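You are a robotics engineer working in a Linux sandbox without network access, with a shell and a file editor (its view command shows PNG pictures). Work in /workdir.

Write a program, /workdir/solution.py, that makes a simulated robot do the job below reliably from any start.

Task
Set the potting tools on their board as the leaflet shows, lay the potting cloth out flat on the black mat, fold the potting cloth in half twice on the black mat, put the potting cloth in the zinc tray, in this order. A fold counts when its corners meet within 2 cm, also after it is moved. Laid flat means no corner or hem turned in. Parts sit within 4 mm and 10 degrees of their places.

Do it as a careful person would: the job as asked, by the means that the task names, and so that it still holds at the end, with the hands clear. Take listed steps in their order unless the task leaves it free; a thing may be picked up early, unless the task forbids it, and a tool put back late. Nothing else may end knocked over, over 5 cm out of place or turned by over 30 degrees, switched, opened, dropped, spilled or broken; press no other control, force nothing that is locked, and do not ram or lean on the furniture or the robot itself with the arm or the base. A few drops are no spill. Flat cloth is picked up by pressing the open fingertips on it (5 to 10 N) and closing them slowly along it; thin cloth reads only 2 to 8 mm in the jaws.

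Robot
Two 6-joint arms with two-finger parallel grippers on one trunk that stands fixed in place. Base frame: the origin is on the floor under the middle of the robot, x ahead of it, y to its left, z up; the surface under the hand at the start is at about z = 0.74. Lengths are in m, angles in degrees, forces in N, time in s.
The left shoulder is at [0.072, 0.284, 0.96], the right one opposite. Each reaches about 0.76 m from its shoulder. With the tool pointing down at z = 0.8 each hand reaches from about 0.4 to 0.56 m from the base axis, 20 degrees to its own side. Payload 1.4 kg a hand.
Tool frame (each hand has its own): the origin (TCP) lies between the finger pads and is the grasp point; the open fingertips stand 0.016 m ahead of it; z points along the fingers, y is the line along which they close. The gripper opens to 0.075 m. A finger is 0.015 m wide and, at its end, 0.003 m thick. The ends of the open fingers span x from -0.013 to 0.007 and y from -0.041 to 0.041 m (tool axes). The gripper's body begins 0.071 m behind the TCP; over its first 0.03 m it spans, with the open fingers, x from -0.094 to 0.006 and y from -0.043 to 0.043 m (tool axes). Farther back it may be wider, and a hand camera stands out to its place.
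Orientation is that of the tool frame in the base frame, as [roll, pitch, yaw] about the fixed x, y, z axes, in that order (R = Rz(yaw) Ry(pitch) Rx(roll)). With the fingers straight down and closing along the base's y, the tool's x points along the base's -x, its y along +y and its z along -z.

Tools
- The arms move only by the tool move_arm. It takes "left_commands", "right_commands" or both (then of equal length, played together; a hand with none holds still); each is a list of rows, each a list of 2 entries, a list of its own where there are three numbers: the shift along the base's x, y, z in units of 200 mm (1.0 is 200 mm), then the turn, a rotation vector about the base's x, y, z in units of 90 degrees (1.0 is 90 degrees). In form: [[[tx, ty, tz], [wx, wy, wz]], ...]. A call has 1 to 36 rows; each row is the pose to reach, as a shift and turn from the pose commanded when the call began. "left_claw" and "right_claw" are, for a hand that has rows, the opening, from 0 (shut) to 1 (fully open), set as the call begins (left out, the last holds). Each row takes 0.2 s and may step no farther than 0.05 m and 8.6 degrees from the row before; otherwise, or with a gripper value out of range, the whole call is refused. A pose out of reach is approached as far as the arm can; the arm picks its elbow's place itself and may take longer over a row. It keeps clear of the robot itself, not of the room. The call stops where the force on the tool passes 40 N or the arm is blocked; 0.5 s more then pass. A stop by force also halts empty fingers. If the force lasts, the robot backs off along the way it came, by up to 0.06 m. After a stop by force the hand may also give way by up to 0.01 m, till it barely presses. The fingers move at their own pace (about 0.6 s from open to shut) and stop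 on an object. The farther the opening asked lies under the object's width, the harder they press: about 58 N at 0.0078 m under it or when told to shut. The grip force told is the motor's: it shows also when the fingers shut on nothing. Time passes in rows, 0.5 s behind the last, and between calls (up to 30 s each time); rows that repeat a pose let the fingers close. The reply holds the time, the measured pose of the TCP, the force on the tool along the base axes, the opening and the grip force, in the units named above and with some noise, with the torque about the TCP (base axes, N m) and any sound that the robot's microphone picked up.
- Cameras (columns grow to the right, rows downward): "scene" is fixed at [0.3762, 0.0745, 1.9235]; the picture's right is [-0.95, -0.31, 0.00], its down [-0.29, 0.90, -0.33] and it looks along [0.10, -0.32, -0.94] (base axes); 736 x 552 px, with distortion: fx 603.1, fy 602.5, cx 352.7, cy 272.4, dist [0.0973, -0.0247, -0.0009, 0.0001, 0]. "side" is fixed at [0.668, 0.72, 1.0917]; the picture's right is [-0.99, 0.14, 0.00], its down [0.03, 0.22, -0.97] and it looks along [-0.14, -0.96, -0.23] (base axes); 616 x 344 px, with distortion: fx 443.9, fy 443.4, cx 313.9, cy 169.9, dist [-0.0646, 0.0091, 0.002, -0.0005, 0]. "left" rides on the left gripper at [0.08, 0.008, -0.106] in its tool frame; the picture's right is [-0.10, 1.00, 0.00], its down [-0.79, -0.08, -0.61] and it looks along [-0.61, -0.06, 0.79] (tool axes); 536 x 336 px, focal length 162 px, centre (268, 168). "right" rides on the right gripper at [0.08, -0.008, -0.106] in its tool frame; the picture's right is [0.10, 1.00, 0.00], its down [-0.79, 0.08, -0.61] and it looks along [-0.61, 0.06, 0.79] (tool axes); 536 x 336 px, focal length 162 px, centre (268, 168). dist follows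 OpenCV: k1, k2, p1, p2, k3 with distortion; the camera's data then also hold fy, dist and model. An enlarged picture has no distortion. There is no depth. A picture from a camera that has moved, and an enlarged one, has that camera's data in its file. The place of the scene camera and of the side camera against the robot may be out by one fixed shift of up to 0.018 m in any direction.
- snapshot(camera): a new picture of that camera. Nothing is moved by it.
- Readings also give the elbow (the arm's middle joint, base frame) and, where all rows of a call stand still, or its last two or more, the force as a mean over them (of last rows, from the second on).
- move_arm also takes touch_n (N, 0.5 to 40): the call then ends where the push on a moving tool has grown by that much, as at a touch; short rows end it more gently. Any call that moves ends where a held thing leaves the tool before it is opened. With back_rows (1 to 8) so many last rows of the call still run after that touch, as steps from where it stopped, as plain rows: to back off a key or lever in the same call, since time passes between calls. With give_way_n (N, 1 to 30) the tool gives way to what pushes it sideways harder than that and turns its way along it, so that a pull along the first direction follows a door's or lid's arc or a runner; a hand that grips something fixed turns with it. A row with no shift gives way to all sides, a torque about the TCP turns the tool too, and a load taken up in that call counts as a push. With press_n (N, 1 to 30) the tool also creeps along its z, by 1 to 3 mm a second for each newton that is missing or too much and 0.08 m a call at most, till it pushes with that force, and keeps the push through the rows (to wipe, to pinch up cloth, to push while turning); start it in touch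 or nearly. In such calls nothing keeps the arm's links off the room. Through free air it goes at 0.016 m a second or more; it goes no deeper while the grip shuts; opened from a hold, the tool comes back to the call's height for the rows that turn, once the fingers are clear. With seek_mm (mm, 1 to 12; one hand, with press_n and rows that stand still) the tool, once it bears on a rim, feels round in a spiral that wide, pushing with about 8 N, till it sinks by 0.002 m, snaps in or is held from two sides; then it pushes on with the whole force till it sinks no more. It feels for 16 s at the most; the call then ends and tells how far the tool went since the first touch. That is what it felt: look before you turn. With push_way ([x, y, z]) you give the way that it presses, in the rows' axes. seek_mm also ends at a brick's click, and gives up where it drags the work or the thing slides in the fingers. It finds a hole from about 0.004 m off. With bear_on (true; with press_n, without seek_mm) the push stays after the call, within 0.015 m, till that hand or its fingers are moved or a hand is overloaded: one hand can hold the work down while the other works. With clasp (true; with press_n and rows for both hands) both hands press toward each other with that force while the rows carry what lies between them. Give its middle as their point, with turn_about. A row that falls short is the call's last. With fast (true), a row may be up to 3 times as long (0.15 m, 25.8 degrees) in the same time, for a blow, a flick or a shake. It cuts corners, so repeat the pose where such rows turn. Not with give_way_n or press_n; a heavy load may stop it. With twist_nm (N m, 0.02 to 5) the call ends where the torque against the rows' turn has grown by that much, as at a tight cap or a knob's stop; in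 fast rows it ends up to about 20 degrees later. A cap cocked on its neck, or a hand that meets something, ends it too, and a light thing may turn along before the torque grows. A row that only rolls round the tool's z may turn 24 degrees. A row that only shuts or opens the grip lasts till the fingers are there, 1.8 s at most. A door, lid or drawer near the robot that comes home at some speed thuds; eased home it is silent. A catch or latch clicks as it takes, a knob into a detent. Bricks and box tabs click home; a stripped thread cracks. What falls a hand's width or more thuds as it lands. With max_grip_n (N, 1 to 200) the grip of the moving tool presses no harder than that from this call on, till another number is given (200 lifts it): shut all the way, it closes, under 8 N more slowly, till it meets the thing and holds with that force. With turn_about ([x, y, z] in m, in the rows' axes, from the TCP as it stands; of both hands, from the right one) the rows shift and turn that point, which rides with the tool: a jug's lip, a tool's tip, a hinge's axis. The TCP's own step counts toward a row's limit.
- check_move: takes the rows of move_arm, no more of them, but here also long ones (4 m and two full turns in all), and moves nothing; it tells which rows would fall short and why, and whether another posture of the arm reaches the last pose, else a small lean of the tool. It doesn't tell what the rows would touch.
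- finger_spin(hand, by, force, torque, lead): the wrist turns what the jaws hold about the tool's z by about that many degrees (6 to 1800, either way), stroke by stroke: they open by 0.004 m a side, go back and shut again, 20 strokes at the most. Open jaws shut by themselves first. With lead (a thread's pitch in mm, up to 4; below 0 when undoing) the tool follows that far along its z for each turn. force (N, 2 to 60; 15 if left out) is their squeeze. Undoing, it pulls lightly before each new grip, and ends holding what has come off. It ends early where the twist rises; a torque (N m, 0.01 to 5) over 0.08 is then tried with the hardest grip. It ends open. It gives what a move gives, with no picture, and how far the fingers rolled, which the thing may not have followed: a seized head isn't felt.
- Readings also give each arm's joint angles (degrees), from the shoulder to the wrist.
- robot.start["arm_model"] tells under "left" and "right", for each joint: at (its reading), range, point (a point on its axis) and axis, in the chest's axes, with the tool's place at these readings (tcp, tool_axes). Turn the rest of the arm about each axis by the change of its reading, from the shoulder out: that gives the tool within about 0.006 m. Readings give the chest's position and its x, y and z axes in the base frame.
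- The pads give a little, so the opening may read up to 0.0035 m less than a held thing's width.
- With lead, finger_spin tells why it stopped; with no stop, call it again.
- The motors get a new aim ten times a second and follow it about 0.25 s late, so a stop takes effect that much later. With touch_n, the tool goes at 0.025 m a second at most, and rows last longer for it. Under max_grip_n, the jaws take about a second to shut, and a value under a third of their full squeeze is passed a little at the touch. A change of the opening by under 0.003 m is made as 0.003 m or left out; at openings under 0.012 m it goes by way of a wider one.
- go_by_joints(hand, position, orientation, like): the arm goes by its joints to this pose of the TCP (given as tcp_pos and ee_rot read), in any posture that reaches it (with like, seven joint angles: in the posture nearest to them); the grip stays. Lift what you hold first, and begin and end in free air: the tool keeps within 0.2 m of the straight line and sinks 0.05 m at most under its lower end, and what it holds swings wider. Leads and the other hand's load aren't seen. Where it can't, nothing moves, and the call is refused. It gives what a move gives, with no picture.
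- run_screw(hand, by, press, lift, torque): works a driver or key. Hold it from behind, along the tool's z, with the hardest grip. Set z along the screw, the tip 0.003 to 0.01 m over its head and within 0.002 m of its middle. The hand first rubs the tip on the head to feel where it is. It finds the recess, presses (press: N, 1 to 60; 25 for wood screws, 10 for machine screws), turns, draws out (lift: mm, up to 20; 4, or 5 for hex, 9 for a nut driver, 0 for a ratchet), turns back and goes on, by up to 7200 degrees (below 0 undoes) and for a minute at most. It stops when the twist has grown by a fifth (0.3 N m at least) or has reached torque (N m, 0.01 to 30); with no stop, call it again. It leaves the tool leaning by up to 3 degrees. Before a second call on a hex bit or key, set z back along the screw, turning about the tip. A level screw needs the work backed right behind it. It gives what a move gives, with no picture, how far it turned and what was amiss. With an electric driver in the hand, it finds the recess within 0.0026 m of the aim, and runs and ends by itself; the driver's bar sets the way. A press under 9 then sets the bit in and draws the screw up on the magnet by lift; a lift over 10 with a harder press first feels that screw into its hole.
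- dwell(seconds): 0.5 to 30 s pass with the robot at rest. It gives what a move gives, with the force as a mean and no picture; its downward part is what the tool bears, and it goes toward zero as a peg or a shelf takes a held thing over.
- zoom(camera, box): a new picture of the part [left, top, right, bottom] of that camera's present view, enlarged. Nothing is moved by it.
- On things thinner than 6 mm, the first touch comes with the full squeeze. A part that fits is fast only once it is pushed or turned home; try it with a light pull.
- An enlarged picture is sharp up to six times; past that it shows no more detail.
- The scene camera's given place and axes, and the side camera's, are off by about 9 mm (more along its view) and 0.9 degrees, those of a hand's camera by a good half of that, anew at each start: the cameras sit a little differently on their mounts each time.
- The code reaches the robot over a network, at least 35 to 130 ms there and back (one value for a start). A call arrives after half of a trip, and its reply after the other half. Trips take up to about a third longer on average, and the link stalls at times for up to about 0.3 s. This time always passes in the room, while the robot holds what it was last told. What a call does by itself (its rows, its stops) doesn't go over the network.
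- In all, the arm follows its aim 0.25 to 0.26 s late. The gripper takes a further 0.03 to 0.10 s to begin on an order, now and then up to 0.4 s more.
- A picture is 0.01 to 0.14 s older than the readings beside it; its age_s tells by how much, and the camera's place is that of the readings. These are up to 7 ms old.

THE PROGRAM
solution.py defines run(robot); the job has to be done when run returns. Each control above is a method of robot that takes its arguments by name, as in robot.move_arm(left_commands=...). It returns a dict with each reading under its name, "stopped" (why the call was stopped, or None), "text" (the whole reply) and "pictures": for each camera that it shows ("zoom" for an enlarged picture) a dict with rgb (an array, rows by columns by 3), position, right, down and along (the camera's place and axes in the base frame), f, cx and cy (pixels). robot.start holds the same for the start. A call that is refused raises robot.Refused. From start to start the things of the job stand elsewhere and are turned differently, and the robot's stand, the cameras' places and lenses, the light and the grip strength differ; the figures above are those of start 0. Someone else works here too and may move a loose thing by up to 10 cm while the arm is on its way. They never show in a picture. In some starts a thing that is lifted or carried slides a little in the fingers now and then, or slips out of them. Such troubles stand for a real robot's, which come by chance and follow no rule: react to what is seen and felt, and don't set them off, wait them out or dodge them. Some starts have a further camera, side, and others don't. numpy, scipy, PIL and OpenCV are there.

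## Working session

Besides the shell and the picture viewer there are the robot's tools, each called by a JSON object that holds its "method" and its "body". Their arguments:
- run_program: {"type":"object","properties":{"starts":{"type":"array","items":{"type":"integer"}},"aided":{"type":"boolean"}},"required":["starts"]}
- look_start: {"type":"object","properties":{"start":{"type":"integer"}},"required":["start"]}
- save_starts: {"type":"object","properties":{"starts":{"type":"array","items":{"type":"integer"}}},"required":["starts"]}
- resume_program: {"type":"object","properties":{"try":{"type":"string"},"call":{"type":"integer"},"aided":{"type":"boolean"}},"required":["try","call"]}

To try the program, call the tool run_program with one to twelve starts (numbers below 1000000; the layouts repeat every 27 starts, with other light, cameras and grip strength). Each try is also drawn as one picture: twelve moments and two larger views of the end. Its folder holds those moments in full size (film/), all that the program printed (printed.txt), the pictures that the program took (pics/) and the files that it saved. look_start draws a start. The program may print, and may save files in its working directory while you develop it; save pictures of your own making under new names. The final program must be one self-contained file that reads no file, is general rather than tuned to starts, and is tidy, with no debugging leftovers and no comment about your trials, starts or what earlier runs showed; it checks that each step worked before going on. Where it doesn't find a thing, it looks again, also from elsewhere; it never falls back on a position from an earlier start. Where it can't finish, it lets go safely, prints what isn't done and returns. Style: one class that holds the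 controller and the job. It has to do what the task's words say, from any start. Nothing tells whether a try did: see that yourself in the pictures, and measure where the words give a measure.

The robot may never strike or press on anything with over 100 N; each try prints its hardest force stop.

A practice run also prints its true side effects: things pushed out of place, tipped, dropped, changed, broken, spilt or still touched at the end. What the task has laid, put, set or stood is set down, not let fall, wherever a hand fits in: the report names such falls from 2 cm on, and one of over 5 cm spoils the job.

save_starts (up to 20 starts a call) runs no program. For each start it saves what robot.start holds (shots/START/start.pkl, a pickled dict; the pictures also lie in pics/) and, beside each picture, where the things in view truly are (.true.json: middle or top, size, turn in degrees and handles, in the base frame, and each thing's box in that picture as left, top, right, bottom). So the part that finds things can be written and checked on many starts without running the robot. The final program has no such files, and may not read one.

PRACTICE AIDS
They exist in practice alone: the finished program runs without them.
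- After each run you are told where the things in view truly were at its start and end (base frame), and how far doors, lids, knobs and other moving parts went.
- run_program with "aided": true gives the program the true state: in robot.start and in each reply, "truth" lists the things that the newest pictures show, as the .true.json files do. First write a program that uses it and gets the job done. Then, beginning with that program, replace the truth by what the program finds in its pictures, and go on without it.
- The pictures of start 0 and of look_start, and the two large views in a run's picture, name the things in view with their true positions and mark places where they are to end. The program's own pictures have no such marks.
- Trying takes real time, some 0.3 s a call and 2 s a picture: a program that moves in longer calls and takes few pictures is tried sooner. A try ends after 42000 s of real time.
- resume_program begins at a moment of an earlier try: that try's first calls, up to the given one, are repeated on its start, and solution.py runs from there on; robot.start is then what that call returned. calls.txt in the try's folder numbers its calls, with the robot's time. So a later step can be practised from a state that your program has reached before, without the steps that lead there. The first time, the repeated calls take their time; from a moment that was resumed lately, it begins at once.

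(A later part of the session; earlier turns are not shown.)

```bash
cd /workdir && cat src/e_cloth_vision.py src/r_job.py; cat t115.py | head -50
```

```text
# ---------------------------------------------------------------- seeing the cloth

CLOTH_SIDE = 0.376
STRIPE_PERIOD, STRIPE_WIDTH = 0.0463, 0.003
STRIPE_INSETS = np.arange(-0.006, 0.0101, 0.002)
PLAN_STEP, SPOT_STEP = 0.001, 0.006
PINCH_GAP, FOLD_GAP, STROKE_GAP, HEM_INSET = 0.045, 0.05, 0.02, 0.014
OPEN_INSET, RIDGE_INSET, RIDGE_GAP = 0.022, 0.082, 0.036
FLAT_FLAW = 0.007
# What a pinch is worth at so much from a corner. It leaves a lasting crease, which curls a corner that is too near.
CORNER_WORTH = ((0.03, 0.044, 0.052, 0.072, 0.085, 0.11), (-2.0, 0.0, 0.9, 1.0, 0.3, 0.0))
HALF_SIDE, RIDGE, EASY_REACH = CLOTH_SIDE / 2, 0.024, 0.52
TOW_HEIGHT, TOW_GAP, PINCH_FORCE, WIDE_GAP, LEAFLET_FOOT = 0.035, 0.03, 7, 0.06, (0.252, 0.11)
# How the fingertips land outspread cloth: how far from their last place and how high they are, how far each hand pulls outward, and
# how far the fingers are tilted ahead. Only when the cloth is taut does the hem in front of the hands come to lie forward.
LANDING = ((-0.09, 0.12, 0.02, 0.45), (-0.01, 0.07, 0.02, 0.45), (0.014, 0.05, 0.02, 0.45), (0.012, 0.03, 0.02, 0.45),
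           (0.0, 0.005, 0.02, 0.45), (0.0, 0.005, 0.0, 0.45))
# How the fingertips lay down cloth that hangs from a crease: how far from their last place and how high they are, how far the fingers
# are tilted toward the trailing cloth, and how the crease slants. Four layers fan out as they hang; a long, slanted drag gathers them.
FIRST_FOLD = ((0.24, 0.202, 0, 0), (0.22, 0.182, 0, 0), (0.14, 0.152, 0, 0), (0.105, 0.131, 0, 0), (0.065, 0.096, 0, 0),
              (0.02, 0.037, 0.8, 0), (0.0, 0.0095, 0.8, 0))
SECOND_FOLD = ((0.325, 0.208, 0.95, 0.24), (0.32, 0.188, 0.95, 0.24), (0.12, 0.141, 0.95, 0.24), (0.07, 0.094, 0.95, 0.17),
               (0.02, 0.035, 0.73, 0), (0.0, 0.01, 0.73, 0))


def across(v):
    """The level vector a quarter turn to the left."""
    v = np.asarray(v, float)
    return np.stack([-v[..., 1], v[..., 0]], -1)


def map_value(ground, layer, points):
    i = np.clip(np.round((np.asarray(points)[..., :2] - ground.origin) / 0.01).astype(int), 0, len(layer) - 1)
    return layer[i[..., 0], i[..., 1]]


def plan_points(middle, half):
    ticks = np.arange(-half, half, PLAN_STEP)
    return np.stack(np.meshgrid(middle[0] + ticks, middle[1] + ticks), -1)


def plan_sample(view, layer, points):
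    return sample(layer, (np.asarray(points)[..., :2] - view.origin) / PLAN_STEP)


def cloth_view(origin, tones, unknown, near=None):
    """The cloth in a plan of colour tones: its mask, its outline (anticlockwise, every 2 mm) and its stripes."""
    smooth = cv2.GaussianBlur(tones, (0, 0), 1.0)
    warm = (smooth[..., 0] - smooth[..., 1] > 0.17) & (smooth[..., 0] > 0.035) & (smooth[..., 0] < 0.6) & (smooth[..., 2] > 3.45) & ~unknown
    warm = cv2.morphologyEx(warm.astype(np.uint8), cv2.MORPH_OPEN, np.ones((5, 5), np.uint8))
    contours = cv2.findContours(cv2.morphologyEx(warm, cv2.MORPH_CLOSE, np.ones((3, 3), np.uint8)), cv2.RETR_EXTERNAL,
                                cv2.CHAIN_APPROX_NONE)[0]
    contours = [c for c in contours if cv2.contourArea(c) > 0.002 / PLAN_STEP ** 2]
    if not contours:
        return None
    contour = max(contours, key=lambda c: cv2.contourArea(c) if near is None
                  else cv2.pointPolygonTest(c, ((near - origin) / PLAN_STEP).tolist(), True))
    mask = cv2.fillPoly(np.zeros_like(warm), [contour], 1).astype(np.float32)
    line = ndimage.gaussian_filter1d(contour[:, 0].astype(float), 1.5, axis=0, mode="wrap")
    line = line if cv2.contourArea(contour, True) > 0 else line[::-1]
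    run = np.r_[0, np.cumsum(np.linalg.norm(np.diff(line, axis=0, append=line[:1]), axis=1))]
    outline = np.stack([np.interp(np.arange(0, run[-1], 2.0), run[:-1], c, period=run[-1]) for c in line.T], 1)
    view = NS(origin=np.asarray(origin), mask=mask, red=smooth[..., 0].copy(), bright=smooth[..., 2].copy(),
              outline=origin + outline * PLAN_STEP, share=float(mask.sum()) * (PLAN_STEP / CLOTH_SIDE) ** 2,
              middle=origin + np.argwhere(mask).mean(0)[::-1] * PLAN_STEP,
              depth=cv2.distanceTransform(mask.astype(np.uint8), cv2.DIST_L2, 5) * PLAN_STEP,
              unknown=cv2.dilate(unknown.astype(np.float32), np.ones((9, 9), np.uint8)))
    view.corners = outline_corners(view)
    return view


def stripe_match(view, grid, along, inward, phases):
    """How well the stripes in grids (n x along x inward) fit those by a hem, with the cross stripes at the best of these phases."""
    def stripes(ticks, firsts):
        return np.exp(-0.5 * (((ticks - firsts[:, None] + STRIPE_PERIOD / 2) % STRIPE_PERIOD - STRIPE_PERIOD / 2) / STRIPE_WIDTH) ** 2)

    models = (stripes(along, phases)[:, None, :, None] + stripes(inward, STRIPE_INSETS)[:, None]).reshape(-1, len(along) * len(inward)).T
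    grid = grid.reshape(-1, len(models), 2)
    inside, red = plan_sample(view, view.depth, grid) > 0.002, np.minimum(plan_sample(view, view.red, grid), 0.25)
    count = inside.sum(1, keepdims=True) + 1e-9
    red = (red - (red * inside).sum(1, keepdims=True) / count) * inside
    spread = inside @ models ** 2 - (inside @ models) ** 2 / count
    scores = red @ models / np.sqrt((red ** 2).sum(1, keepdims=True) * np.maximum(spread, 0) + 1e-9)
    return scores.max(1) * (inside.mean(1) > 0.6)


def outline_corners(view):
    """The points of the outline that stick out, each rated as a corner of the cloth's own (0 to 1)."""
    P = view.outline
    ahead, behind = (np.roll(P, -s * 15, 0) - np.roll(P, -s * 2, 0) for s in (1, -1))
    opening = np.arctan2((across(ahead) * behind).sum(1), (ahead * behind).sum(1)) % (2 * math.pi)
    chord = np.linalg.norm(np.roll(P, -10, 0) - np.roll(P, 10, 0), axis=1) + (opening > 2.5)
    corners, ticks = [], np.arange(0.003, 0.059, 0.002)
    for i in np.flatnonzero((chord == ndimage.minimum_filter1d(chord, 17, mode="wrap")) & (opening < 2.4)):
        lines, bend = [], 0.0
        for s in (1, -1):
            arc = P[(i + s * np.arange(3, 20)) % len(P)]
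            _, spread, axes = np.linalg.svd(arc - arc.mean(0))
            lines.append((arc.mean(0), axes[0] * np.sign(axes[0] @ (arc[-1] - arc[0]))))
            bend = max(bend, spread[1] / math.sqrt(len(arc)))
        (a, u), (b, v) = lines
        angle = math.atan2(across(u) @ v, u @ v) % (2 * math.pi)
        tip = a + u * (across(v) @ (b - a)) / (across(v) @ u) if 0.5 < angle < 2.5 else P[i]
        blunt = float(np.linalg.norm(P - tip, axis=1).min())
        tip = tip if blunt < 0.008 else P[i]
        stripes = stripe_match(view, tip + ticks[:, None, None] * u + ticks[:, None] * v, ticks, ticks, STRIPE_INSETS)[0]
        own = (np.clip((stripes - 0.35) / 0.35, 0, 1) * np.clip(1.5 - abs(angle - math.pi / 2) / 0.4, 0, 1)
               * np.clip(1.6 - blunt / 0.006, 0, 1) * np.clip(1.6 - bend / 0.002, 0.2, 1))
        if not plan_sample(view, view.unknown, P[None, i:i + 1])[0, 0]:
            pointed = np.clip((0.108 - norm(P[i - 30] - P[(i + 30) % len(P)])) / 0.024, 0, 1)
            corners.append(NS(tip=tip, own=float(own), pointed=float(pointed)))
    return corners


def edge_spots(view):
    """Places for a pinch, every 6 mm along the outline: how much the edge there looks like a hem, and how near a corner may be."""
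    P = view.outline
    smooth = ndimage.uniform_filter1d(P, 15, axis=0, mode="wrap")[::3]
    chords = (np.roll(P, -13, 0) - np.roll(P, 13, 0))[::3]
    along = chords / np.linalg.norm(chords, axis=1, keepdims=True)
    ticks, phases, match = np.arange(-0.03, 0.031, 0.002), np.arange(0, STRIPE_PERIOD, 0.002), 0.0
    for depths in (np.arange(0.003, 0.036, 0.002), np.arange(0.003, 0.059, 0.002)):
        grid = smooth[:, None, None] + ticks[:, None, None] * along[:, None, None] + depths[:, None] * across(along)[:, None, None]
        match = match + stripe_match(view, grid, ticks, depths, phases) / 2
    hem = np.clip((match - 0.5) / 0.25, 0, 1) * np.clip((np.linalg.norm(chords, axis=1) - 0.046) / 0.004, 0, 1)
    points = smooth + across(along) * (HEM_INSET + 0.008 * (1.2 - hem))[:, None]
    footing = plan_sample(view, view.depth, points[:, None] + np.array([-0.5, 0.5])[:, None] * PINCH_GAP * along[:, None]).min(1)
    seen = plan_sample(view, view.unknown, smooth[None])[0] == 0
    by_corners = np.array([max(c.own, 0.5 * c.pointed) * np.interp(np.linalg.norm(points - c.tip, axis=1), *CORNER_WORTH) for c in view.corners] + [0 * hem])
    worth = hem + by_corners.max(0) + by_corners.min(0) - 100 * np.maximum(0.009 - footing, 0) - 3 * ~seen
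    return NS(edge=smooth, points=points, along=along, hem=hem * seen, worth=worth)


def hold_worth(spots):
    """For each two spots, what it is worth to hold both. Most if they lie on opposite hems, and a third hem runs close by between them."""
    first, count, span = np.arange(len(spots.hem))[:, None], len(spots.hem), spots.points - spots.points[:, None]
    length, steps, flaws = np.linalg.norm(span, axis=2) + 1e-9, (first.T - first) % count, np.cumsum(np.tile(1 - spots.hem, 2))
    facing = spots.hem[:, None] * np.interp((across(spots.along)[:, None] * span).sum(2) / length, [-0.2, 0.0, 0.7, 0.93, 0.985], [0, 0.3, 0.4, 0.7, 1])
    run = SPOT_STEP * steps
    close_by = np.interp(SPOT_STEP * (flaws[first + steps] - flaws[first]), [0.1, 0.3], [1, 0]) * np.interp(run - length, [0.12, 0.26], [1, 0])
    full_width = np.interp(length, [0.28, 0.3, 0.325, 0.37, 0.41], [-0.25, 0.1, 1, 1, 0])
    return (1.5 * facing * facing.T * full_width * (1 + np.maximum(close_by, close_by.T))
            + np.interp(length, [0.1, 0.11, 0.17, 0.3, 0.38, 0.43], [-50, -0.3, 0.3, 0.75, 0.75, -0.5]))


def hem_corners(view):
    """Where the lines along the four sides of a roughly oblong outline meet, anticlockwise."""
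    P = view.outline
    corners = cv2.boxPoints(cv2.minAreaRect((P * 1000).astype(np.float32))) / 1000.0
    corners = corners[np.argsort([heading(c - view.middle) for c in corners])]
    for scale in (0.02, 0.012, 0.007, 0.004, 0.003):
        lines = []
        for a, b in zip(corners, np.roll(corners, -1, 0)):
            u = unit(b - a)
            along, inward = (P - a) @ u, (P - a) @ across(u)
            weight = (np.abs(along - norm(b - a) / 2) < norm(b - a) / 2 - 0.008) / (1 + (inward / scale) ** 2) + 1e-9
            slope, offset = np.polyfit(along, inward, 1, w=weight)
            lines.append((a + offset * across(u), u + slope * across(u)))
        corners = np.array([a + u * (across(v) @ (b - a)) / (across(v) @ u) for (a, u), (b, v) in zip(lines[-1:] + lines, lines)])
    return corners


def squareness(view, yaw, whole, unironed):
    """The corners of an outspread cloth and their ranks round from a heading, how much is missing at each, and how much sides and diagonals are short.

    By rank, whole tells the corners that lay flat before they went out of sight, and unironed what a corner lacked before it was ironed.
    One that has yielded to the iron is no longer turned in, though its tip may stand up."""
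    corners = hem_corners(view)
    for corner in view.corners:
        k = np.linalg.norm(corners - corner.tip, axis=1).argmin()
        if corner.own > 0.5 and norm(corners[k] - corner.tip) < 0.02:
            corners[k] = corner.tip
    sides, tree = np.roll(corners, -1, 0) - corners, cKDTree(view.outline)
    ranks = np.argsort(np.argsort([wrap(heading(c - corners.mean(0)) - yaw) for c in corners]))
    marks = corners[:, None] + np.linspace(0.1, 0.9, 25)[:, None] * sides[:, None]
    notches = (tree.query(marks)[0] * (plan_sample(view, view.mask + view.unknown, marks) < 0.5)).max(1)
    lacking, nearest = tree.query(corners)
    hidden = plan_sample(view, view.unknown, view.outline[None, nearest])[0] > 0
    missing = np.maximum(lacking - hidden * np.where(whole[ranks], 0.08, 0.022) - 0.009 * (lacking < unironed[ranks] - 0.004), 0)
    found = NS(corners=corners, middle=corners.mean(0), ranks=ranks, missing=missing, notches=notches,
               short=CLOTH_SIDE - np.linalg.norm(sides, axis=1),
               slack=CLOTH_SIDE * math.sqrt(2) - np.linalg.norm(np.roll(corners, 2, 0) - corners, axis=1))
    share = view.share + hidden @ (lacking / CLOTH_SIDE) ** 2
    found.flaw = max(*missing, *notches, *np.abs(found.short), *0.7 * found.slack, 0.25 * (0.995 - share))
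    pleated = found.short.reshape(2, 2).max(0).min() < 0.036 and found.flaw < 0.17 and max(*missing, *notches) < 0.045
    found.outspread = view.share > 0.58 and (pleated or (view.share > 0.8 and found.flaw < 0.09))
    return found


def rolled_side(view, state, trailing):
    """The side of an outspread cloth that is pleated or rolled under and whether its hem shows, or None. It is seldom the side that trailed."""
    spots, hems, plain = edge_spots(view), np.zeros(4), np.zeros(4)
    for k, (a, b) in enumerate(zip(state.corners, np.roll(state.corners, -1, 0))):
        hems[k] = spots.hem[cKDTree(spots.edge).query(a + np.outer(np.linspace(0.1, 0.9, 25), b - a))[1]].mean()
        plain[k] = hems[k] + sum(c.own for c in view.corners if min(norm(c.tip - a), norm(c.tip - b)) < 0.02) / 4 - across(unit(b - a)) @ trailing / 2
    k = int(state.short.argmax())
    k = min((k - 1) % 4, (k + 1) % 4, key=lambda side: plain[side])
    return (k, hems[k] > 0.7) if state.short.max() > (0.027 if hems[k] > 0.7 else 0.014) else None


def inset_point(view, point, inward, inset):
    """The place this far inside the cloth's edge, on the line through a point near that edge."""
    line = point + np.outer(np.arange(-0.03, 0.03, 0.0005), inward)
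    return line[(plan_sample(view, view.mask, line[None])[0] > 0.5).argmax()] + inset * inward


def oblong(view, closed):
    """The folded cloth's corners, anticlockwise from the edge that about faces a direction; its sides; and how far it is from a rectangle."""
    corners = hem_corners(view)
    corners = np.roll(corners, -int(np.argmax([across(unit(a - b)) @ closed for a, b in zip(corners, np.roll(corners, -1, 0))])), 0)
    sides = np.roll(corners, -1, 0) - corners
    marks = corners[:, None] + np.linspace(0.08, 0.92, 25)[:, None] * sides[:, None]
    skew = abs(norm(corners[0] - corners[2]) - norm(corners[1] - corners[3]))
    return NS(corners=corners, middle=corners.mean(0), sides=np.linalg.norm(sides, axis=1), facing=across(unit(sides[2] - sides[0])),
              ragged=cKDTree(view.outline).query(marks)[0].max(1), skew=skew)


def towed(point, by):
    """Where the strip's middle goes and how far the strip turns when it lies round the origin and is drawn at a point."""
    middle, swing, spread = np.zeros(2), 0.0, 0.35 * HALF_SIDE ** 2
    for _ in range(5):
        arm = point - middle
        step = across(arm) @ by / 5 / (spread + arm @ arm)
        middle, point, swing = point + by / 5 - turn(step * UP)[:2, :2] @ arm, point + by / 5, swing + step
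    return [*middle, swing]


def strip_pulls(states):
    """For states (x, y, facing) of the strip: where the strokes by which it is steered begin and end, and the states that they lead to."""
    pulls = []
    for *signs, angle, run in itertools.product((1, -1), (1, -1), np.radians(range(-10, 91, 20)), (0.03, 0.06, 0.095, 0.13)):
        point, by = np.multiply(signs, [HALF_SIDE / 2 - 0.028, HALF_SIDE - 0.028]), run * direction(angle) * signs
        pulls.append([[*point, 0], [*point + by, 0], towed(point, by)])
    T = np.array([flat_pose(*state, state[2]) for state in states])
    return [placed(T, points) for points in np.swapaxes(pulls, 0, 1)]

    # ------------------------------------------------------------ the job

    def take_bearings(self):
        """Finds mat, board and tray and measures the arms against them; tells whether it found them."""
        self.park()
        if not any(self.survey() for _ in range(3)):
            return False
        self.calibrate()
        self.review()
        return True

    def fill_board(self):
        self.clear_board()
        return self.set_tools()

    def put_cloth_away(self):
        """Lays the cloth out, folds it twice and puts it in the tray; it begins anew where a step has not worked."""
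        self.clear_tray()
        dev_stage(self, 'items')  # DEV
        for _ in range(4):
            closed = self.fold_once()
            creases = None if closed is None else self.fold_again(closed)
            if creases is not None and self.stow_cloth(creases):
                return True
        return False

    def leave_off(self):
        """Sets down what the hands hold, opens them and takes them clear."""
        self.put_down()
        for hand in HANDS:
            if self.reading[hand + "_grip_force"] > 3 and self.gap(hand) > 0.03:
                self.carry({hand: [lift_to(self.tip(hand), MAT_Z + 0.035)]}, free=False)
                self.let_go([hand], FULL_GAP)
        self.park()

    def attempt(self, step):
        """Takes a step and tells whether it worked; after a refused call or a picture that makes no sense it is begun anew."""
        for count in range(3):
            try:
                if count:
                    self.leave_off()
                return step()
            except (self.robot.Refused, ValueError, IndexError, cv2.error) as trouble:
                print("Interrupted:", trouble)
                log('INTERRUPTED', traceback.format_exc()[-900:])  # DEV
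        return False

    def perform(self):
        """Takes the steps in their order until one fails; gives those that are not done."""
        steps = {"finding mat, board and tray": self.take_bearings, "setting the tools on their board": self.fill_board,
                 "laying out and folding the cloth and putting it in the tray": self.put_cloth_away}
        undone = list(itertools.dropwhile(lambda name: self.attempt(steps[name]), steps))
        if self.homes and not self.attempt(self.return_furniture):
            undone.append("putting board and tray back in their places")
        self.attempt(self.leave_off)
        return undone
# faithful planning-only run of the items stage, with a jittered layout
exec(open('t29.py').read().split("if __name__")[0]);VERB=False
def ground(j):
    grid=box_grid(j.mat[:2,3],(.6,.6),.01,MAT_Z);F=apply(inverse(j.table_frame()),grid)
    bare=(j.floor_under(grid)<MAT_Z)&(F[:,0]>-.235)&(F[:,0]<.27)&(distance_to(j.heap[0],grid)>0)&(distance_to(solid(pose(p=PLATFORM[0]),PLATFORM[1]+[0,0,.2]),grid)>0)
    for parts in j.item_solids().values():
        for s in parts: bare&=distance_to(solid(s.T,s.half+[0,0,.2],s.radius),grid)>0
    j.ground=NS(origin=grid[0,:2],room=ndimage.distance_transform_edt(bare.reshape(121,121))*.01)
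def jittered(i,seed):
    j,t=setup(i);rng=np.random.default_rng(seed)
    M=pose(p=np.r_[rng.normal(0,.007,2),0]*(seed>0));j.mat,j.board,j.tray=M@j.mat,M@j.board,M@j.tray;j.poses={k:M@P for k,P in j.poses.items()}
    j.homes={'board':j.board,'tray':j.tray};j.note=''
    def shove(p):
        k=np.argmax(np.abs(unit(p.by)@j.board[:3,:2])/BOARD_HALF);n=j.board[:3,k];by=p.by
        if seed: by=(n*(n@by)+rng.uniform(0,1)*(by-n*(n@by)))*(1-rng.uniform(-.002,.008)/norm(by))
        j.board=shifted(j.board,by);j.note+='[%s] '%np.round(by[:2]@j.table_frame()[:2,:2]*1e3)
    def pull(p): j.board=shifted(j.board,p.by);j.note+='pull '
    j.shove,j.pull=shove,pull;j.clear_board();return j
def items(j):
    tries={it.name:0 for it in KIT};out=[]
    while True:
        waiting=[it for it in KIT if it.name not in j.seated and tries[it.name]<2]
        if not waiting: return out
        it=min(waiting,key=lambda it:(it.step,tries[it.name]));tries[it.name]+=1;s=it.name[0:2]+':';ground(j)
        for k in range(4):
            m=j.plan_move(it,relay_cost=2+2*k)
            if m is None: s+='NONE';break
            s+='%s%.0f '%(m.hand[0].upper() if m.final else m.hand[0],m.cost);j.poses[it.name]=flat_pose(*m.target[:3,3],heading(m.target[:,0]))
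            if m.final: j.seated.add(it.name);j.poses[it.name]=j.board@it.seat;break
        out.append(s.strip())
if __name__=='__main__':
  for i in eval(sys.argv[1]):
    for seed in eval(sys.argv[2]):
        t0=time.time();j=jittered(i,seed);out=items(j)
        print(i,seed,j.note,'intr %.0f'%(j.intrusion(j.board,BOARD_HALF)*1e3),'OK' if len(j.seated)==9 else 'FAIL',' '.join(out),'%.0fs'%(time.time()-t0),flush=True)
```

```bash
cd /workdir && python - <<'E'
from ed import *
sub('t130.py',"S=NS(T=flat_pose(*p.middle,0,heading(across(p.way))),n=[]);base=lift_to(rect(np.zeros(2),np.r_[1.,0],HALF_SIDE,HALF_SIDE/2),0.)","S=NS(T=flat_pose(*p.middle,0,heading(p.way)),n=[]);base=lift_to(rect(np.zeros(2),np.r_[1.,0],HALF_SIDE/2,HALF_SIDE),0.)")
sub('t130.py',"S.T=S.T@towed(pt,lift_to(by*rng.uniform(.85,1),0.)@S.T[:3,:3])","mx,my,sw=towed(pt[:2],(lift_to(by*rng.uniform(.85,1),0.)@S.T[:3,:3])[:2]);S.T=S.T@flat_pose(mx,my,0,sw*rng.uniform(.85,1.1))")
E
(python t130.py "range(0,14)" "[1]" > tmp/o1.txt 2>&1 &) ; python t130.py "range(14,27)" "[1]" > tmp/o2.txt 2>&1; sleep 20; cat tmp/o1.txt tmp/o2.txt
```

```text
0 1 NO GRIP
1 1 f1 2.1 way 1: r95 l95 r95 l30 front 8 (11s) f2 3.1 way -149
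2 1 f1 1.8 way 179: l95 l95 l130 front 16 (9s) f2 1.9 way 147
3 1 f1 2.6 way 0: r130 r95 l95 front 13 (10s) f2 2.9 way -152
4 1 f1 2.0 way 179: r130 r30 l60 l95 l95 r60 front -79 (11s) f2 3.6 way 152
5 1 f1 1.5 way -177: r130 l130 front 32 (9s) f2 2.5 way 144
6 1 f1 3.3 way -44: l95 l95 front 21 (4s) f2 3.5 way -173
7 1 f1 2.2 way -1: r95 l130 l95 l60 l60 front -9 (10s) f2 2.3 way -169
8 1 f1 1.7 way -49: l95 l60 front 17 (6s) f2 2.8 way -169
9 1 f1 2.7 way -2: r60 l130 l95 l60 front -25 (9s) f2 2.7 way -164
10 1 f1 2.3 way 0: l60 l130 l130 l130 front 32 (9s) f2 2.1 way -173
11 1 f1 1.9 way 0: r130 l130 l60 front 15 (10s) f2 2.7 way -150
12 1 f1 1.6 way -177: l95 l95 l95 front -21 (10s) f2 1.9 way 150
13 1 f1 1.5 way 3: l130 r130 r60 front -14 (11s) f2 2.4 way -151
14 1 f1 2.0 way 0: r130 r95 r30 l60 r60 front -26 (12s) f2 2.0 way -160
15 1 f1 1.6 way 176: r95 l130 l95 front -29 (9s) f2 2.1 way 147
16 1 f1 1.5 way 178: l130 r130 front 31 (9s) f2 4.1 way 137
17 1 f1 1.9 way -2: l95 r60 r95 l60 r95 front -32 (12s) f2 1.7 way -160
18 1 f1 2.2 way -2: r130 l95 r130 front 24 (10s) f2 2.5 way -164
19 1 f1 1.5 way -178: r130 r30 l60 l60 front -14 (11s) f2 3.0 way 143
20 1 f1 1.7 way 2: r60 r130 r95 front 31 (11s) f2 2.5 way -144
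21 1 f1 1.8 way 179: l95 l130 l30 front -9 (8s) f2 2.0 way 144
22 1 f1 1.8 way 0: r60 l95 l30 r60 r60 front -33 (12s) f2 2.9 way -147
23 1 f1 1.5 way 179: l130 l130 l95 front -13 (11s) f2 1.6 way 160
24 1 f1 1.6 way -177: r130 l130 front 17 (9s) f2 2.6 way 142
25 1 f1 1.6 way -179: l130 l95 l95 l95 front 26 (8s) f2 1.8 way 165
26 1 f1 1.6 way 179: r60 r130 r30 l95 r95 l60 front -26 (13s) f2 2.6 way 148
```

```bash
cd /workdir && python t131.py 4 1; grep -n "def table_frame" -A8 src/*.py
```

```text
facing 179 mid [0.426 0.078] here 73.1/70.9 best 2.1/1.6 swing 89 mid [0.524 0.12 ] [0.5384 0.1058]
      True [ 0.491 -0.083] [128.  21.] reach 0.608
facing -157 mid [0.477 0.056] here 72.9/70.8 best 2.1/1.6 swing 67 mid [0.524 0.12 ] [0.5384 0.1058]
      True [ 0.598 -0.068] [29.  6.] reach 0.616
facing -153 mid [0.492 0.049] here 73.0/70.9 best 2.1/1.6 swing 62 mid [0.524 0.12 ] [0.5384 0.1058]
      True [0.362 0.163] [-48. -36.] reach 0.331
facing -140 mid [0.471 0.048] here 72.5/70.0 best 2.1/1.6 swing 50 mid [0.524 0.12 ] [0.5384 0.1058]
      True [0.421 0.213] [-60.  74.] reach 0.371
facing -134 mid [0.434 0.125] here 7.3/1.5 best 2.1/1.6 swing 43 mid [0.524 0.12 ] [0.5384 0.1058]
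      True [0.595 0.06 ] [54. 78.] reach 0.610
facing -113 mid [0.471 0.141] here 4.8/1.4 best 2.1/1.6 swing 22 mid [0.524 0.12 ] [0.5384 0.1058]
      True [0.591 0.016] [ 27. -54.] reach 0.618
facing -117 mid [0.505 0.096] here 3.1/1.7 best 2.1/1.6 swing 27 mid [0.524 0.12 ] [0.5384 0.1058]
f1 2.0 way 179: r130 r30 l60 l95 l95 r60 front -79 (10s) f2 3.6 way 152
src/g_arms.py:244:    def table_frame(self):
src/g_arms.py-245-        """The mat's pose turned so that its x points from the robot toward the back of the table."""
src/g_arms.py-246-        across = unit(self.board[:2, 3] - self.tray[:2, 3])
src/g_arms.py-247-        yaw = heading(self.mat[:, 0])
src/g_arms.py-248-        yaw += round(wrap(heading(across) - math.pi / 2 - yaw) / (math.pi / 2)) * math.pi / 2
src/g_arms.py-249-        return flat_pose(*self.mat[:3, 3], yaw)
src/g_arms.py-250-
src/g_arms.py-251-    def fit_arms(self, sightings, tips):
src/g_arms.py-252-        """Fits both arms' errors and the place of the surveyed table to the hand cameras' poses and fingertip pixels."""
```

```bash
cd /workdir && python t130.py "[0,6,8]" "[0,2,3,4,5]"
```

```text
0 0 NO GRIP
0 2 NO GRIP
0 3 NO GRIP
0 4 NO GRIP
0 5 NO GRIP
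6 0 f1 2.5 way -42: l95 l95 front 24 (3s) f2 3.6 way -172
6 2 f1 1.6 way -42: l95 l95 l30 front 17 (5s) f2 3.4 way -173
6 3 f1 1.5 way -45: l95 l95 front 6 (4s) f2 3.1 way -175
6 4 f1 3.5 way -47: l95 l95 l30 front 17 (4s) f2 3.3 way -175
6 5 f1 1.7 way -44: l130 l60 l30 front 28 (5s) f2 3.4 way -172
8 0 f1 1.5 way -42: l130 l95 front 29 (6s) f2 2.6 way -173
8 2 f1 2.5 way 132: l60 l130 front 28 (6s) f2 2.9 way -176
8 3 f1 1.6 way -44: l95 l130 front 41 (5s) f2 2.5 way -175
8 4 f1 2.3 way 134: l95 l130 front 39 (5s) f2 3.1 way -175
8 5 f1 3.1 way -46: l95 l30 front 10 (6s) f2 3.0 way -156
```

```bash
cd /workdir && cat > t132.py <<'E'
exec(open('t130.py').read().split('\nif __name__==')[0])
for i in (0,6,8):
    j=ready(i,0);print(i,'mat',j.mat[:2,3],np.degrees(heading(j.table_frame()[:,0])),'tray',j.tray[:2,3],'board',j.board[:2,3])
    C=j.best_square(rect(j.mat[:2,3],direction(heading(j.mat[:,0])),HALF_SIDE,HALF_SIDE));print(' mid',apply(inverse(j.table_frame()),lift_to(C.mean(0),0.))[:2])
    H=(C+np.roll(C,-1,0))/2
    for h in H: print('  ',h,[round(norm(h-SHOULDER[k][:2]),3) for k in HANDS])
    F=j.table_frame()
    for dx in (-.04,-.02,0,.02,.04):
        row=[]
        for dy in (-.06,-.04,-.02,0,.02,.04):
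            m=apply(F,[dx,dy,0])[:2];C=rect(m,F[:2,0],HALF_SIDE,HALF_SIDE);v=synth(j,C)
            g=j.crease_grips(v,hem_corners(v),range(4),[HEM_INSET]*4);G=j.ground_costs()
            row.append('%5.1f(%.2f)'%(min([x.cost for x in g]+[99]),8*j.footprint_costs(G,m[None],F[:2,0],(HALF_SIDE+.01,)*2)[0]))
        print('  dx',dx,' '.join(row))
E
python t132.py; grep -n "def box_grid" -A8 src/*.py
```

```text
0 mat [ 0.379 -0.308] -45.0 tray [ 0.211 -0.738] board [0.5802 0.0501]
 mid [0.0396 0.0057]
   [ 0.5908 -0.387 ] [0.868, 0.538]
   [ 0.466  -0.1522] [0.608, 0.432]
   [ 0.2312 -0.277 ] [0.602, 0.173]
   [ 0.356  -0.5118] [0.864, 0.364]
  dx -0.04  99.0(9.13)  99.0(7.73)  99.0(6.28)  99.0(5.68)  99.0(6.48)   1.0(8.84)
  dx -0.02  99.0(6.29)  99.0(4.97)  99.0(3.64)  99.0(3.12)  99.0(4.06)   0.7(6.52)
  dx 0  99.0(5.21)  99.0(4.01)  99.0(2.78)  99.0(2.37)   1.4(3.42)   0.3(5.98)
  dx 0.02  99.0(4.32)  99.0(3.21)  99.0(2.10)  99.0(1.79)   1.1(2.95)   0.3(5.62)
  dx 0.04  99.0(3.87)  99.0(2.89)  99.0(1.91)  99.0(1.71)   0.8(2.87)   0.7(5.47)
6 mat [0.379 0.308] 45.0 tray [ 0.6128 -0.0194] board [0.1454 0.5988]
 mid [ 0.017 -0.017]
   [0.5359 0.4409] [0.496, 0.881]
   [0.2701 0.4409] [0.253, 0.77]
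   [0.2701 0.1751] [0.244, 0.519]
   [0.5359 0.1751] [0.492, 0.672]
  dx -0.04   0.2(6.16)   1.0(4.51)  99.0(4.52)  99.0(5.34)  99.0(6.28)  99.0(7.73)
  dx -0.02   0.0(3.93)   0.7(2.19)  99.0(2.10)  99.0(2.78)  99.0(3.64)  99.0(4.97)
  dx 0   0.0(3.40)   0.3(1.65)   1.4(1.45)  99.0(2.03)  99.0(2.78)  99.0(4.01)
  dx 0.02   0.1(3.05)   0.1(1.29)   1.0(0.99)  99.0(1.45)  99.0(2.10)  99.0(3.21)
  dx 0.04   0.2(3.14)   0.3(1.41)   0.6(1.01)  99.0(1.37)  99.0(1.91)  99.0(2.89)
8 mat [0.379 0.238] 45.0 tray [ 0.6329 -0.1208] board [0.1422 0.5698]
 mid [ 0.017 -0.017]
   [0.5359 0.3709] [0.481, 0.823]
   [0.2701 0.3709] [0.222, 0.703]
   [0.2701 0.1051] [0.287, 0.456]
   [0.5359 0.1051] [0.514, 0.625]
  dx -0.04   0.0(4.57)   0.0(4.24)   0.5(4.52)   1.3(5.83)   1.8(8.33)  99.0(12.34)
  dx -0.02   0.0(2.37)   0.0(1.92)   0.2(2.10)   1.0(3.27)  99.0(5.69)  99.0(9.62)
  dx 0   0.0(1.95)   0.0(1.38)   0.1(1.46)   0.7(2.52)  99.0(4.83)  99.0(8.68)
  dx 0.02   0.0(1.62)   0.0(1.01)   0.0(0.99)   0.3(1.94)   1.7(4.15)  99.0(7.88)
  dx 0.04   0.1(1.71)   0.0(1.13)   0.0(1.02)   0.1(1.86)   1.3(3.95)  99.0(7.56)
src/b_vision.py:71:def box_grid(middle, half, step, z=0.0):
src/b_vision.py-72-    xs, ys = (np.linspace(m - h, m + h, max(1, round(2 * h / step) + 1)) if h else [m] for m, h in zip(middle, half))
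src/b_vision.py-73-    return lift_to(np.array(list(itertools.product(xs, ys))), z)
src/b_vision.py-74-
src/b_vision.py-75-
src/b_vision.py-76-def edge(points, normals, inside, outside=None, tangents=None):
src/b_vision.py-77-    """A stretch of outline in a thing's own frame, with the colours on its two sides."""
src/b_vision.py-78-    tangents = np.cross(UP, normals) if tangents is None else tangents
src/b_vision.py-79-    return NS(points=points, normals=normals, tangents=tangents, inside=inside, outside=outside)
```

View /workdir/start0/pics/000_scene.png

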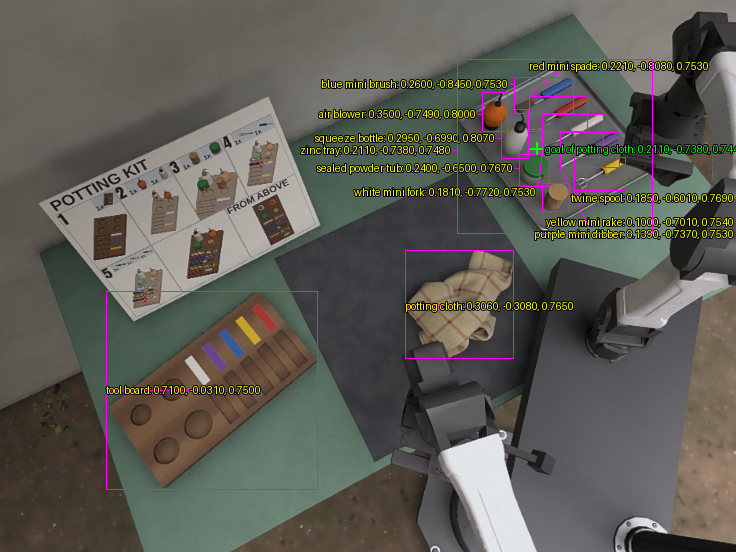

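```bash
cd /workdir && head -20 src/a_geom.py && python - <<'E'
from ed import *
sub('src/p_cloth.py','''    def best_square(self, corners):
''','''    @functools.cached_property
    def crease_trouble(self):
        """For shifts and turns of the outspread cloth from the mat's pose: how hard it is for both hands to pinch a crease there or close by."""
        ticks, costs = (np.linspace(-0.06, 0.06, 7),) * 2 + (np.linspace(-0.2, 0.2, 5),), []
        for *by, swing in itertools.product(*ticks):
            ways = [u for u in map(direction, heading(self.mat[:, 0]) + swing + np.arange(4) * math.pi / 2) if u[1] > 0.3]
            costs.append(min(self.pinch_pair({h: self.mat[:2, 3] + by + SIDE[h] * (HALF_SIDE - HEM_INSET) * u for h in HANDS},
                                             dict.fromkeys(HANDS, heading(across(u))), FOLD_GAP)[1] for u in ways))
        trouble = ndimage.uniform_filter(np.clip(np.reshape(costs, (7, 7, 5)) - 1.2, 0, 3), (3, 3, 1), mode="nearest")
        return RegularGridInterpolator(ticks, trouble, bounds_error=False, fill_value=3.0)

    def best_square(self, corners):
''')
sub('src/p_cloth.py','''            cost = (8 * self.footprint_costs(ground, middles, direction(yaw + swing + math.pi / 4), (CLOTH_SIDE / 2 + 0.01,) * 2)
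''','''            askew = (yaw + swing - heading(self.mat[:, 0])) % (math.pi / 2) - math.pi / 4
            cost = (8 * self.footprint_costs(ground, middles, direction(yaw + swing + math.pi / 4), (CLOTH_SIDE / 2 + 0.01,) * 2)
                    + self.crease_trouble(lift_to(middles - self.mat[:2, 3], askew))
''')
E
grep -n "import" src/*.py exp/devhead.py
```

```text
"""Potting kit: set the tools on their board, spread the cloth, fold it twice, put it in the tray."""
import itertools
import math
import re
from types import SimpleNamespace as NS

import cv2
import numpy as np
from scipy import ndimage, optimize
from scipy.spatial import cKDTree
from scipy.spatial.transform import Rotation

HANDS = ("left", "right")
SIDE = {"left": 1.0, "right": -1.0}
OTHER = {"left": "right", "right": "left"}
UP = np.array([0.0, 0.0, 1.0])


# ---------------------------------------------------------------- geometry

src/a_geom.py:2:import itertools
src/a_geom.py:3:import math
src/a_geom.py:4:import re
src/a_geom.py:5:from types import SimpleNamespace as NS
src/a_geom.py:7:import cv2
src/a_geom.py:8:import numpy as np
src/a_geom.py:9:from scipy import ndimage, optimize
src/a_geom.py:10:from scipy.spatial import cKDTree
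src/a_geom.py:11:from scipy.spatial.transform import Rotation
exp/devhead.py:3:import pickle, time, glob, os
exp/devhead.py:4:from PIL import Image
```

```bash
cd /workdir && python - <<'E'
from ed import *
sub('src/a_geom.py','import itertools\n','import functools\nimport itertools\n')
sub('src/a_geom.py','from scipy import ndimage, optimize','from scipy import interpolate, ndimage, optimize')
sub('src/p_cloth.py','return RegularGridInterpolator','return interpolate.RegularGridInterpolator')
sub('src/p_cloth.py','and astray < 0.018 + 0.003 * count:','and astray < 0.018 + 0.003 * count and self.first_grips(view):')
sub('src/p_cloth.py','and overhang < 0.04:','and overhang < 0.04 and self.first_grips(view):')
sub('src/q_fold.py','''    def strip_grips(self''','''    def first_grips(self, view):
        return self.crease_grips(view, hem_corners(view), range(4), [HEM_INSET] * 4)

    def strip_grips(self''')
sub('src/q_fold.py','''        corners = hem_corners(view)
        grips = self.crease_grips(view, corners, range(4), [HEM_INSET] * 4)
        if not grips:
            return []
''','''        corners, grips = hem_corners(view), self.first_grips(view)
''')
sub('src/q_fold.py',"+ 2 * np.maximum(0.025 - map_value(ground, ground.free, points).min(1), 0)","+ 5 * np.maximum(0.02 - map_value(ground, ground.free, points).min(1), 0)")
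E
cat > t133.py <<'E'
exec(open('t130.py').read().split('\nif __name__==')[0])
for i in eval(sys.argv[1]):
  for seed in eval(sys.argv[2]):
    j=ready(i,seed);t0=time.time();j.crease_trouble;t1=time.time()-t0;rng=np.random.default_rng(seed)
    C=j.best_square(rect(j.mat[:2,3],direction(heading(j.mat[:,0])),HALF_SIDE,HALF_SIDE));ok=[]
    for k in range(10):
        R=turn(rng.normal(0,.04)*UP)[:2,:2];v=synth(j,(C-C.mean(0))@R.T+C.mean(0)+rng.normal(0,.01,2));ok.append(min([g.cost for g in j.first_grips(v)]+[9]))
    over=distance_to(solid(j.mat, (*MAT_HALF, 0.1)), lift_to(C, MAT_Z)).max()
    print(i,seed,'%.1fs'%t1,'mid',apply(inverse(j.table_frame()),lift_to(C.mean(0),0.))[:2].round(3),'yaw %.0f'%((np.degrees(heading(C[1]-C[0])-heading(j.mat[:,0]))+45)%90-45),'over %.3f'%over,np.round(ok,1),flush=True)
E
(python t133.py "[0,6,8]" "[0,1,2,3]" > tmp/o1.txt 2>&1 &) ; python t133.py "[1,2,3,4,5,7,9,10,11,12,13,14,15,16,17,18,19,20,21,22,23,24,25,26]" "[1]"; cat tmp/o1.txt
```

```text
1 1 6.6s mid [ 0.008 -0.016] yaw 0 over -0.021 [0.1 0.1 0.1 0.2 0.1 0.1 0.1 0.1 0.1 0.1]
2 1 7.2s mid [ 0.    -0.016] yaw 0 over -0.021 [0. 0. 0. 0. 0. 0. 0. 0. 0. 0.]
3 1 6.8s mid [ 0.    -0.024] yaw 0 over -0.013 [0. 0. 0. 0. 0. 0. 0. 0. 0. 0.]
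4 1 4.3s mid [-0.016 -0.016] yaw 0 over -0.021 [0.1 0.  0.  0.  0.  0.  0.  0.2 0.  0. ]
5 1 6.7s mid [ 0.    -0.016] yaw 0 over -0.021 [0. 0. 0. 0. 0. 0. 0. 0. 0. 0.]
7 1 7.5s mid [-0.    -0.016] yaw 0 over -0.021 [0.1 0.  0.  0.  0.  0.  0.  0.1 0.  0. ]
9 1 5.2s mid [-0.016 -0.024] yaw 0 over -0.013 [0.4 0.3 0.3 0.3 0.2 0.2 0.2 0.4 0.2 0.3]
10 1 6.2s mid [ 0.    -0.016] yaw 0 over -0.021 [0. 0. 0. 0. 0. 0. 0. 0. 0. 0.]
11 1 7.2s mid [ 0.    -0.016] yaw 0 over -0.021 [0. 0. 0. 0. 0. 0. 0. 0. 0. 0.]
12 1 8.2s mid [ 0.    -0.016] yaw 0 over -0.021 [0. 0. 0. 0. 0. 0. 0. 0. 0. 0.]
13 1 8.3s mid [0. 0.] yaw 0 over -0.037 [0. 0. 0. 0. 0. 0. 0. 0. 0. 0.]
14 1 5.8s mid [-0.016 -0.016] yaw 0 over -0.021 [0. 0. 0. 0. 0. 0. 0. 0. 0. 0.]
15 1 6.5s mid [-0.    -0.016] yaw 0 over -0.021 [0.1 0.  0.  0.  0.  0.  0.  0.1 0.  0. ]
16 1 7.8s mid [ 0.008 -0.016] yaw 0 over -0.021 [0. 0. 0. 0. 0. 0. 0. 0. 0. 0.]
17 1 7.1s mid [-0.    -0.016] yaw 0 over -0.021 [0. 0. 0. 0. 0. 0. 0. 0. 0. 0.]
18 1 8.4s mid [0. 0.] yaw 0 over -0.037 [0. 0. 0. 0. 0. 0. 0. 0. 0. 0.]
19 1 7.2s mid [-0.    -0.016] yaw 0 over -0.021 [0. 0. 0. 0. 0. 0. 0. 0. 0. 0.]
20 1 6.6s mid [ 0.    -0.008] yaw 0 over -0.029 [0. 0. 0. 0. 0. 0. 0. 0. 0. 0.]
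21 1 6.6s mid [ 0.    -0.024] yaw 0 over -0.013 [0.2 0.2 0.2 0.2 0.1 0.1 0.1 0.2 0.1 0.2]
22 1 6.2s mid [-0.    -0.016] yaw 0 over -0.021 [0. 0. 0. 0. 0. 0. 0. 0. 0. 0.]
23 1 6.6s mid [ 0.    -0.024] yaw 0 over -0.013 [0. 0. 0. 0. 0. 0. 0. 0. 0. 0.]
24 1 7.1s mid [ 0.    -0.016] yaw 0 over -0.021 [0. 0. 0. 0. 0. 0. 0. 0. 0. 0.]
25 1 7.8s mid [0. 0.] yaw 0 over -0.037 [0.1 0.  0.  0.  0.  0.  0.  0.1 0.  0. ]
26 1 6.1s mid [-0.    -0.024] yaw 0 over -0.013 [0.1 0.2 0.2 0.1 0.1 0.  0.1 0.2 0.1 0.1]
0 0 4.8s mid [0.057 0.   ] yaw -4 over 0.032 [0.4 0.5 0.7 0.4 0.4 0.4 0.4 1.3 0.6 0.4]
0 1 4.9s mid [ 0.04  -0.006] yaw -4 over 0.015 [0.3 0.3 0.3 0.6 0.3 0.9 0.3 0.3 0.2 0.3]
0 2 4.7s mid [0.057 0.   ] yaw -4 over 0.032 [0.5 0.4 0.4 0.4 0.4 0.5 0.3 0.4 0.3 0.4]
0 3 4.9s mid [ 0.045 -0.011] yaw -4 over 0.021 [9.  0.5 0.5 9.  0.8 0.6 1.3 1.2 0.4 0.4]
6 0 5.2s mid [ 0.028 -0.028] yaw 4 over 0.004 [0.2 0.2 0.2 0.4 0.4 0.2 0.2 0.2 0.1 0.2]
6 1 5.4s mid [ 0.04  -0.017] yaw 8 over 0.027 [0.4 0.3 0.3 0.5 0.3 0.4 0.3 0.5 1.2 0.3]
6 2 5.7s mid [ 0.028 -0.028] yaw 4 over 0.004 [0.1 0.3 0.2 0.2 0.2 0.2 0.2 0.2 0.3 0.8]
6 3 6.4s mid [ 0.023 -0.023] yaw 0 over -0.014 [0.1 0.2 0.7 0.1 0.2 0.1 0.1 0.1 0.2 0.2]
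8 0 7.8s mid [ 0.017 -0.017] yaw 0 over -0.020 [0.  0.  0.  0.5 0.5 0.2 0.  0.  0.  0.3]
8 1 7.2s mid [ 0.023 -0.034] yaw 4 over 0.010 [0.  0.  0.  0.  0.  0.  0.  0.  0.1 0. ]
8 2 7.4s mid [ 0.028 -0.028] yaw 4 over 0.004 [0.  0.1 0.  0.  0.  0.  0.  0.  0.  0. ]
8 3 8.4s mid [ 0.023 -0.023] yaw 0 over -0.014 [0. 0. 0. 0. 0. 0. 0. 0. 0. 0.]
```

```bash
cd /workdir && python - <<'E'
from ed import *
between('src/p_cloth.py','''            askew = (yaw''','''            options.append((cost.min(), middles[cost.argmin()], yaw + swing))''','''            askew = (yaw + swing - heading(self.mat[:, 0])) % (math.pi / 2) - math.pi / 4
            overhang = np.abs((middles - self.mat[:2, 3]) @ self.mat[:2, :2]).max(1) + HALF_SIDE * (1 + abs(askew)) - MAT_HALF[0]
            cost = (8 * self.footprint_costs(ground, middles, direction(yaw + swing + math.pi / 4), (HALF_SIDE + 0.01,) * 2)
                    + self.crease_trouble(lift_to(middles - self.mat[:2, 3], askew)) + 40 * np.maximum(overhang, 0)
                    + np.linalg.norm(middles - middle, axis=1) + 0.2 * abs(swing) + 4 * np.maximum(middles[:, 0] - 0.5, 0))
''')
E
sed -n '/def best_square/,/def draw_cloth/p' src/p_cloth.py; python t133.py "[0,6,8]" "[0,1,2,3]"
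```

```text
    def best_square(self, corners):
        """The corners of the nearest good place on the mat for the outspread cloth."""
        ground, middle = self.ground_costs(), corners.mean(0)
        yaw = heading(sum(direction(heading(c - middle) - k * math.pi / 2) for k, c in enumerate(corners)))
        middles, options = box_grid(self.mat[:2, 3], (0.08, 0.08), 0.008)[:, :2], []
        for swing in np.radians(np.arange(-44, 45, 4)):
            askew = (yaw + swing - heading(self.mat[:, 0])) % (math.pi / 2) - math.pi / 4
            overhang = np.abs((middles - self.mat[:2, 3]) @ self.mat[:2, :2]).max(1) + HALF_SIDE * (1 + abs(askew)) - MAT_HALF[0]
            cost = (8 * self.footprint_costs(ground, middles, direction(yaw + swing + math.pi / 4), (HALF_SIDE + 0.01,) * 2)
                    + self.crease_trouble(lift_to(middles - self.mat[:2, 3], askew)) + 40 * np.maximum(overhang, 0)
                    + np.linalg.norm(middles - middle, axis=1) + 0.2 * abs(swing) + 4 * np.maximum(middles[:, 0] - 0.5, 0))
            options.append((cost.min(), middles[cost.argmin()], yaw + swing))
        _, middle, yaw = min(options, key=lambda o: o[0])
        return np.array([middle + CLOTH_SIDE / math.sqrt(2) * direction(yaw + k * math.pi / 2) for k in range(4)])

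    def draw_cloth(self, point, by, swing=0.0, gap=STROKE_GAP, height=MAT_Z):
0 0 4.4s mid [0.034 0.   ] yaw 0 over -0.003 [9.  9.  9.  1.2 0.5 9.  1.3 9.  9.  1.3]
0 1 4.7s mid [0.034 0.   ] yaw 0 over -0.003 [1.2 0.2 0.7 1.3 1.2 9.  1.  0.3 0.8 0.9]
0 2 4.6s mid [0.034 0.   ] yaw 0 over -0.003 [9.  0.3 1.  0.7 9.  1.4 9.  9.  0.2 9. ]
0 3 4.6s mid [0.04  0.006] yaw 0 over 0.003 [9.  0.7 0.5 9.  1.4 0.6 1.6 1.9 0.5 0.8]
6 0 4.8s mid [ 0.023 -0.034] yaw 0 over -0.003 [0.3 0.6 0.1 1.4 1.2 0.6 0.2 0.1 0.1 1.1]
6 1 5.1s mid [ 0.028 -0.028] yaw 4 over 0.004 [0.3 0.3 0.3 0.2 0.2 0.2 0.2 0.3 9.  0.2]
6 2 5.0s mid [ 0.023 -0.034] yaw 0 over -0.003 [0.1 0.9 0.2 0.2 0.7 0.1 0.7 0.2 0.8 9. ]
6 3 5.9s mid [ 0.023 -0.023] yaw 0 over -0.014 [0.1 0.2 0.7 0.1 0.2 0.1 0.1 0.1 0.2 0.2]
8 0 7.2s mid [ 0.017 -0.017] yaw 0 over -0.020 [0.  0.  0.  0.5 0.5 0.2 0.  0.  0.  0.3]
8 1 7.0s mid [ 0.028 -0.028] yaw 0 over -0.009 [0.  0.  0.  0.  0.  0.  0.  0.1 0.9 0. ]
8 2 7.3s mid [ 0.011 -0.023] yaw 0 over -0.014 [0.  0.1 0.  0.  0.1 0.  0.  0.  0.  0.5]
8 3 8.0s mid [ 0.023 -0.023] yaw 0 over -0.014 [0. 0. 0. 0. 0. 0. 0. 0. 0. 0.]
```

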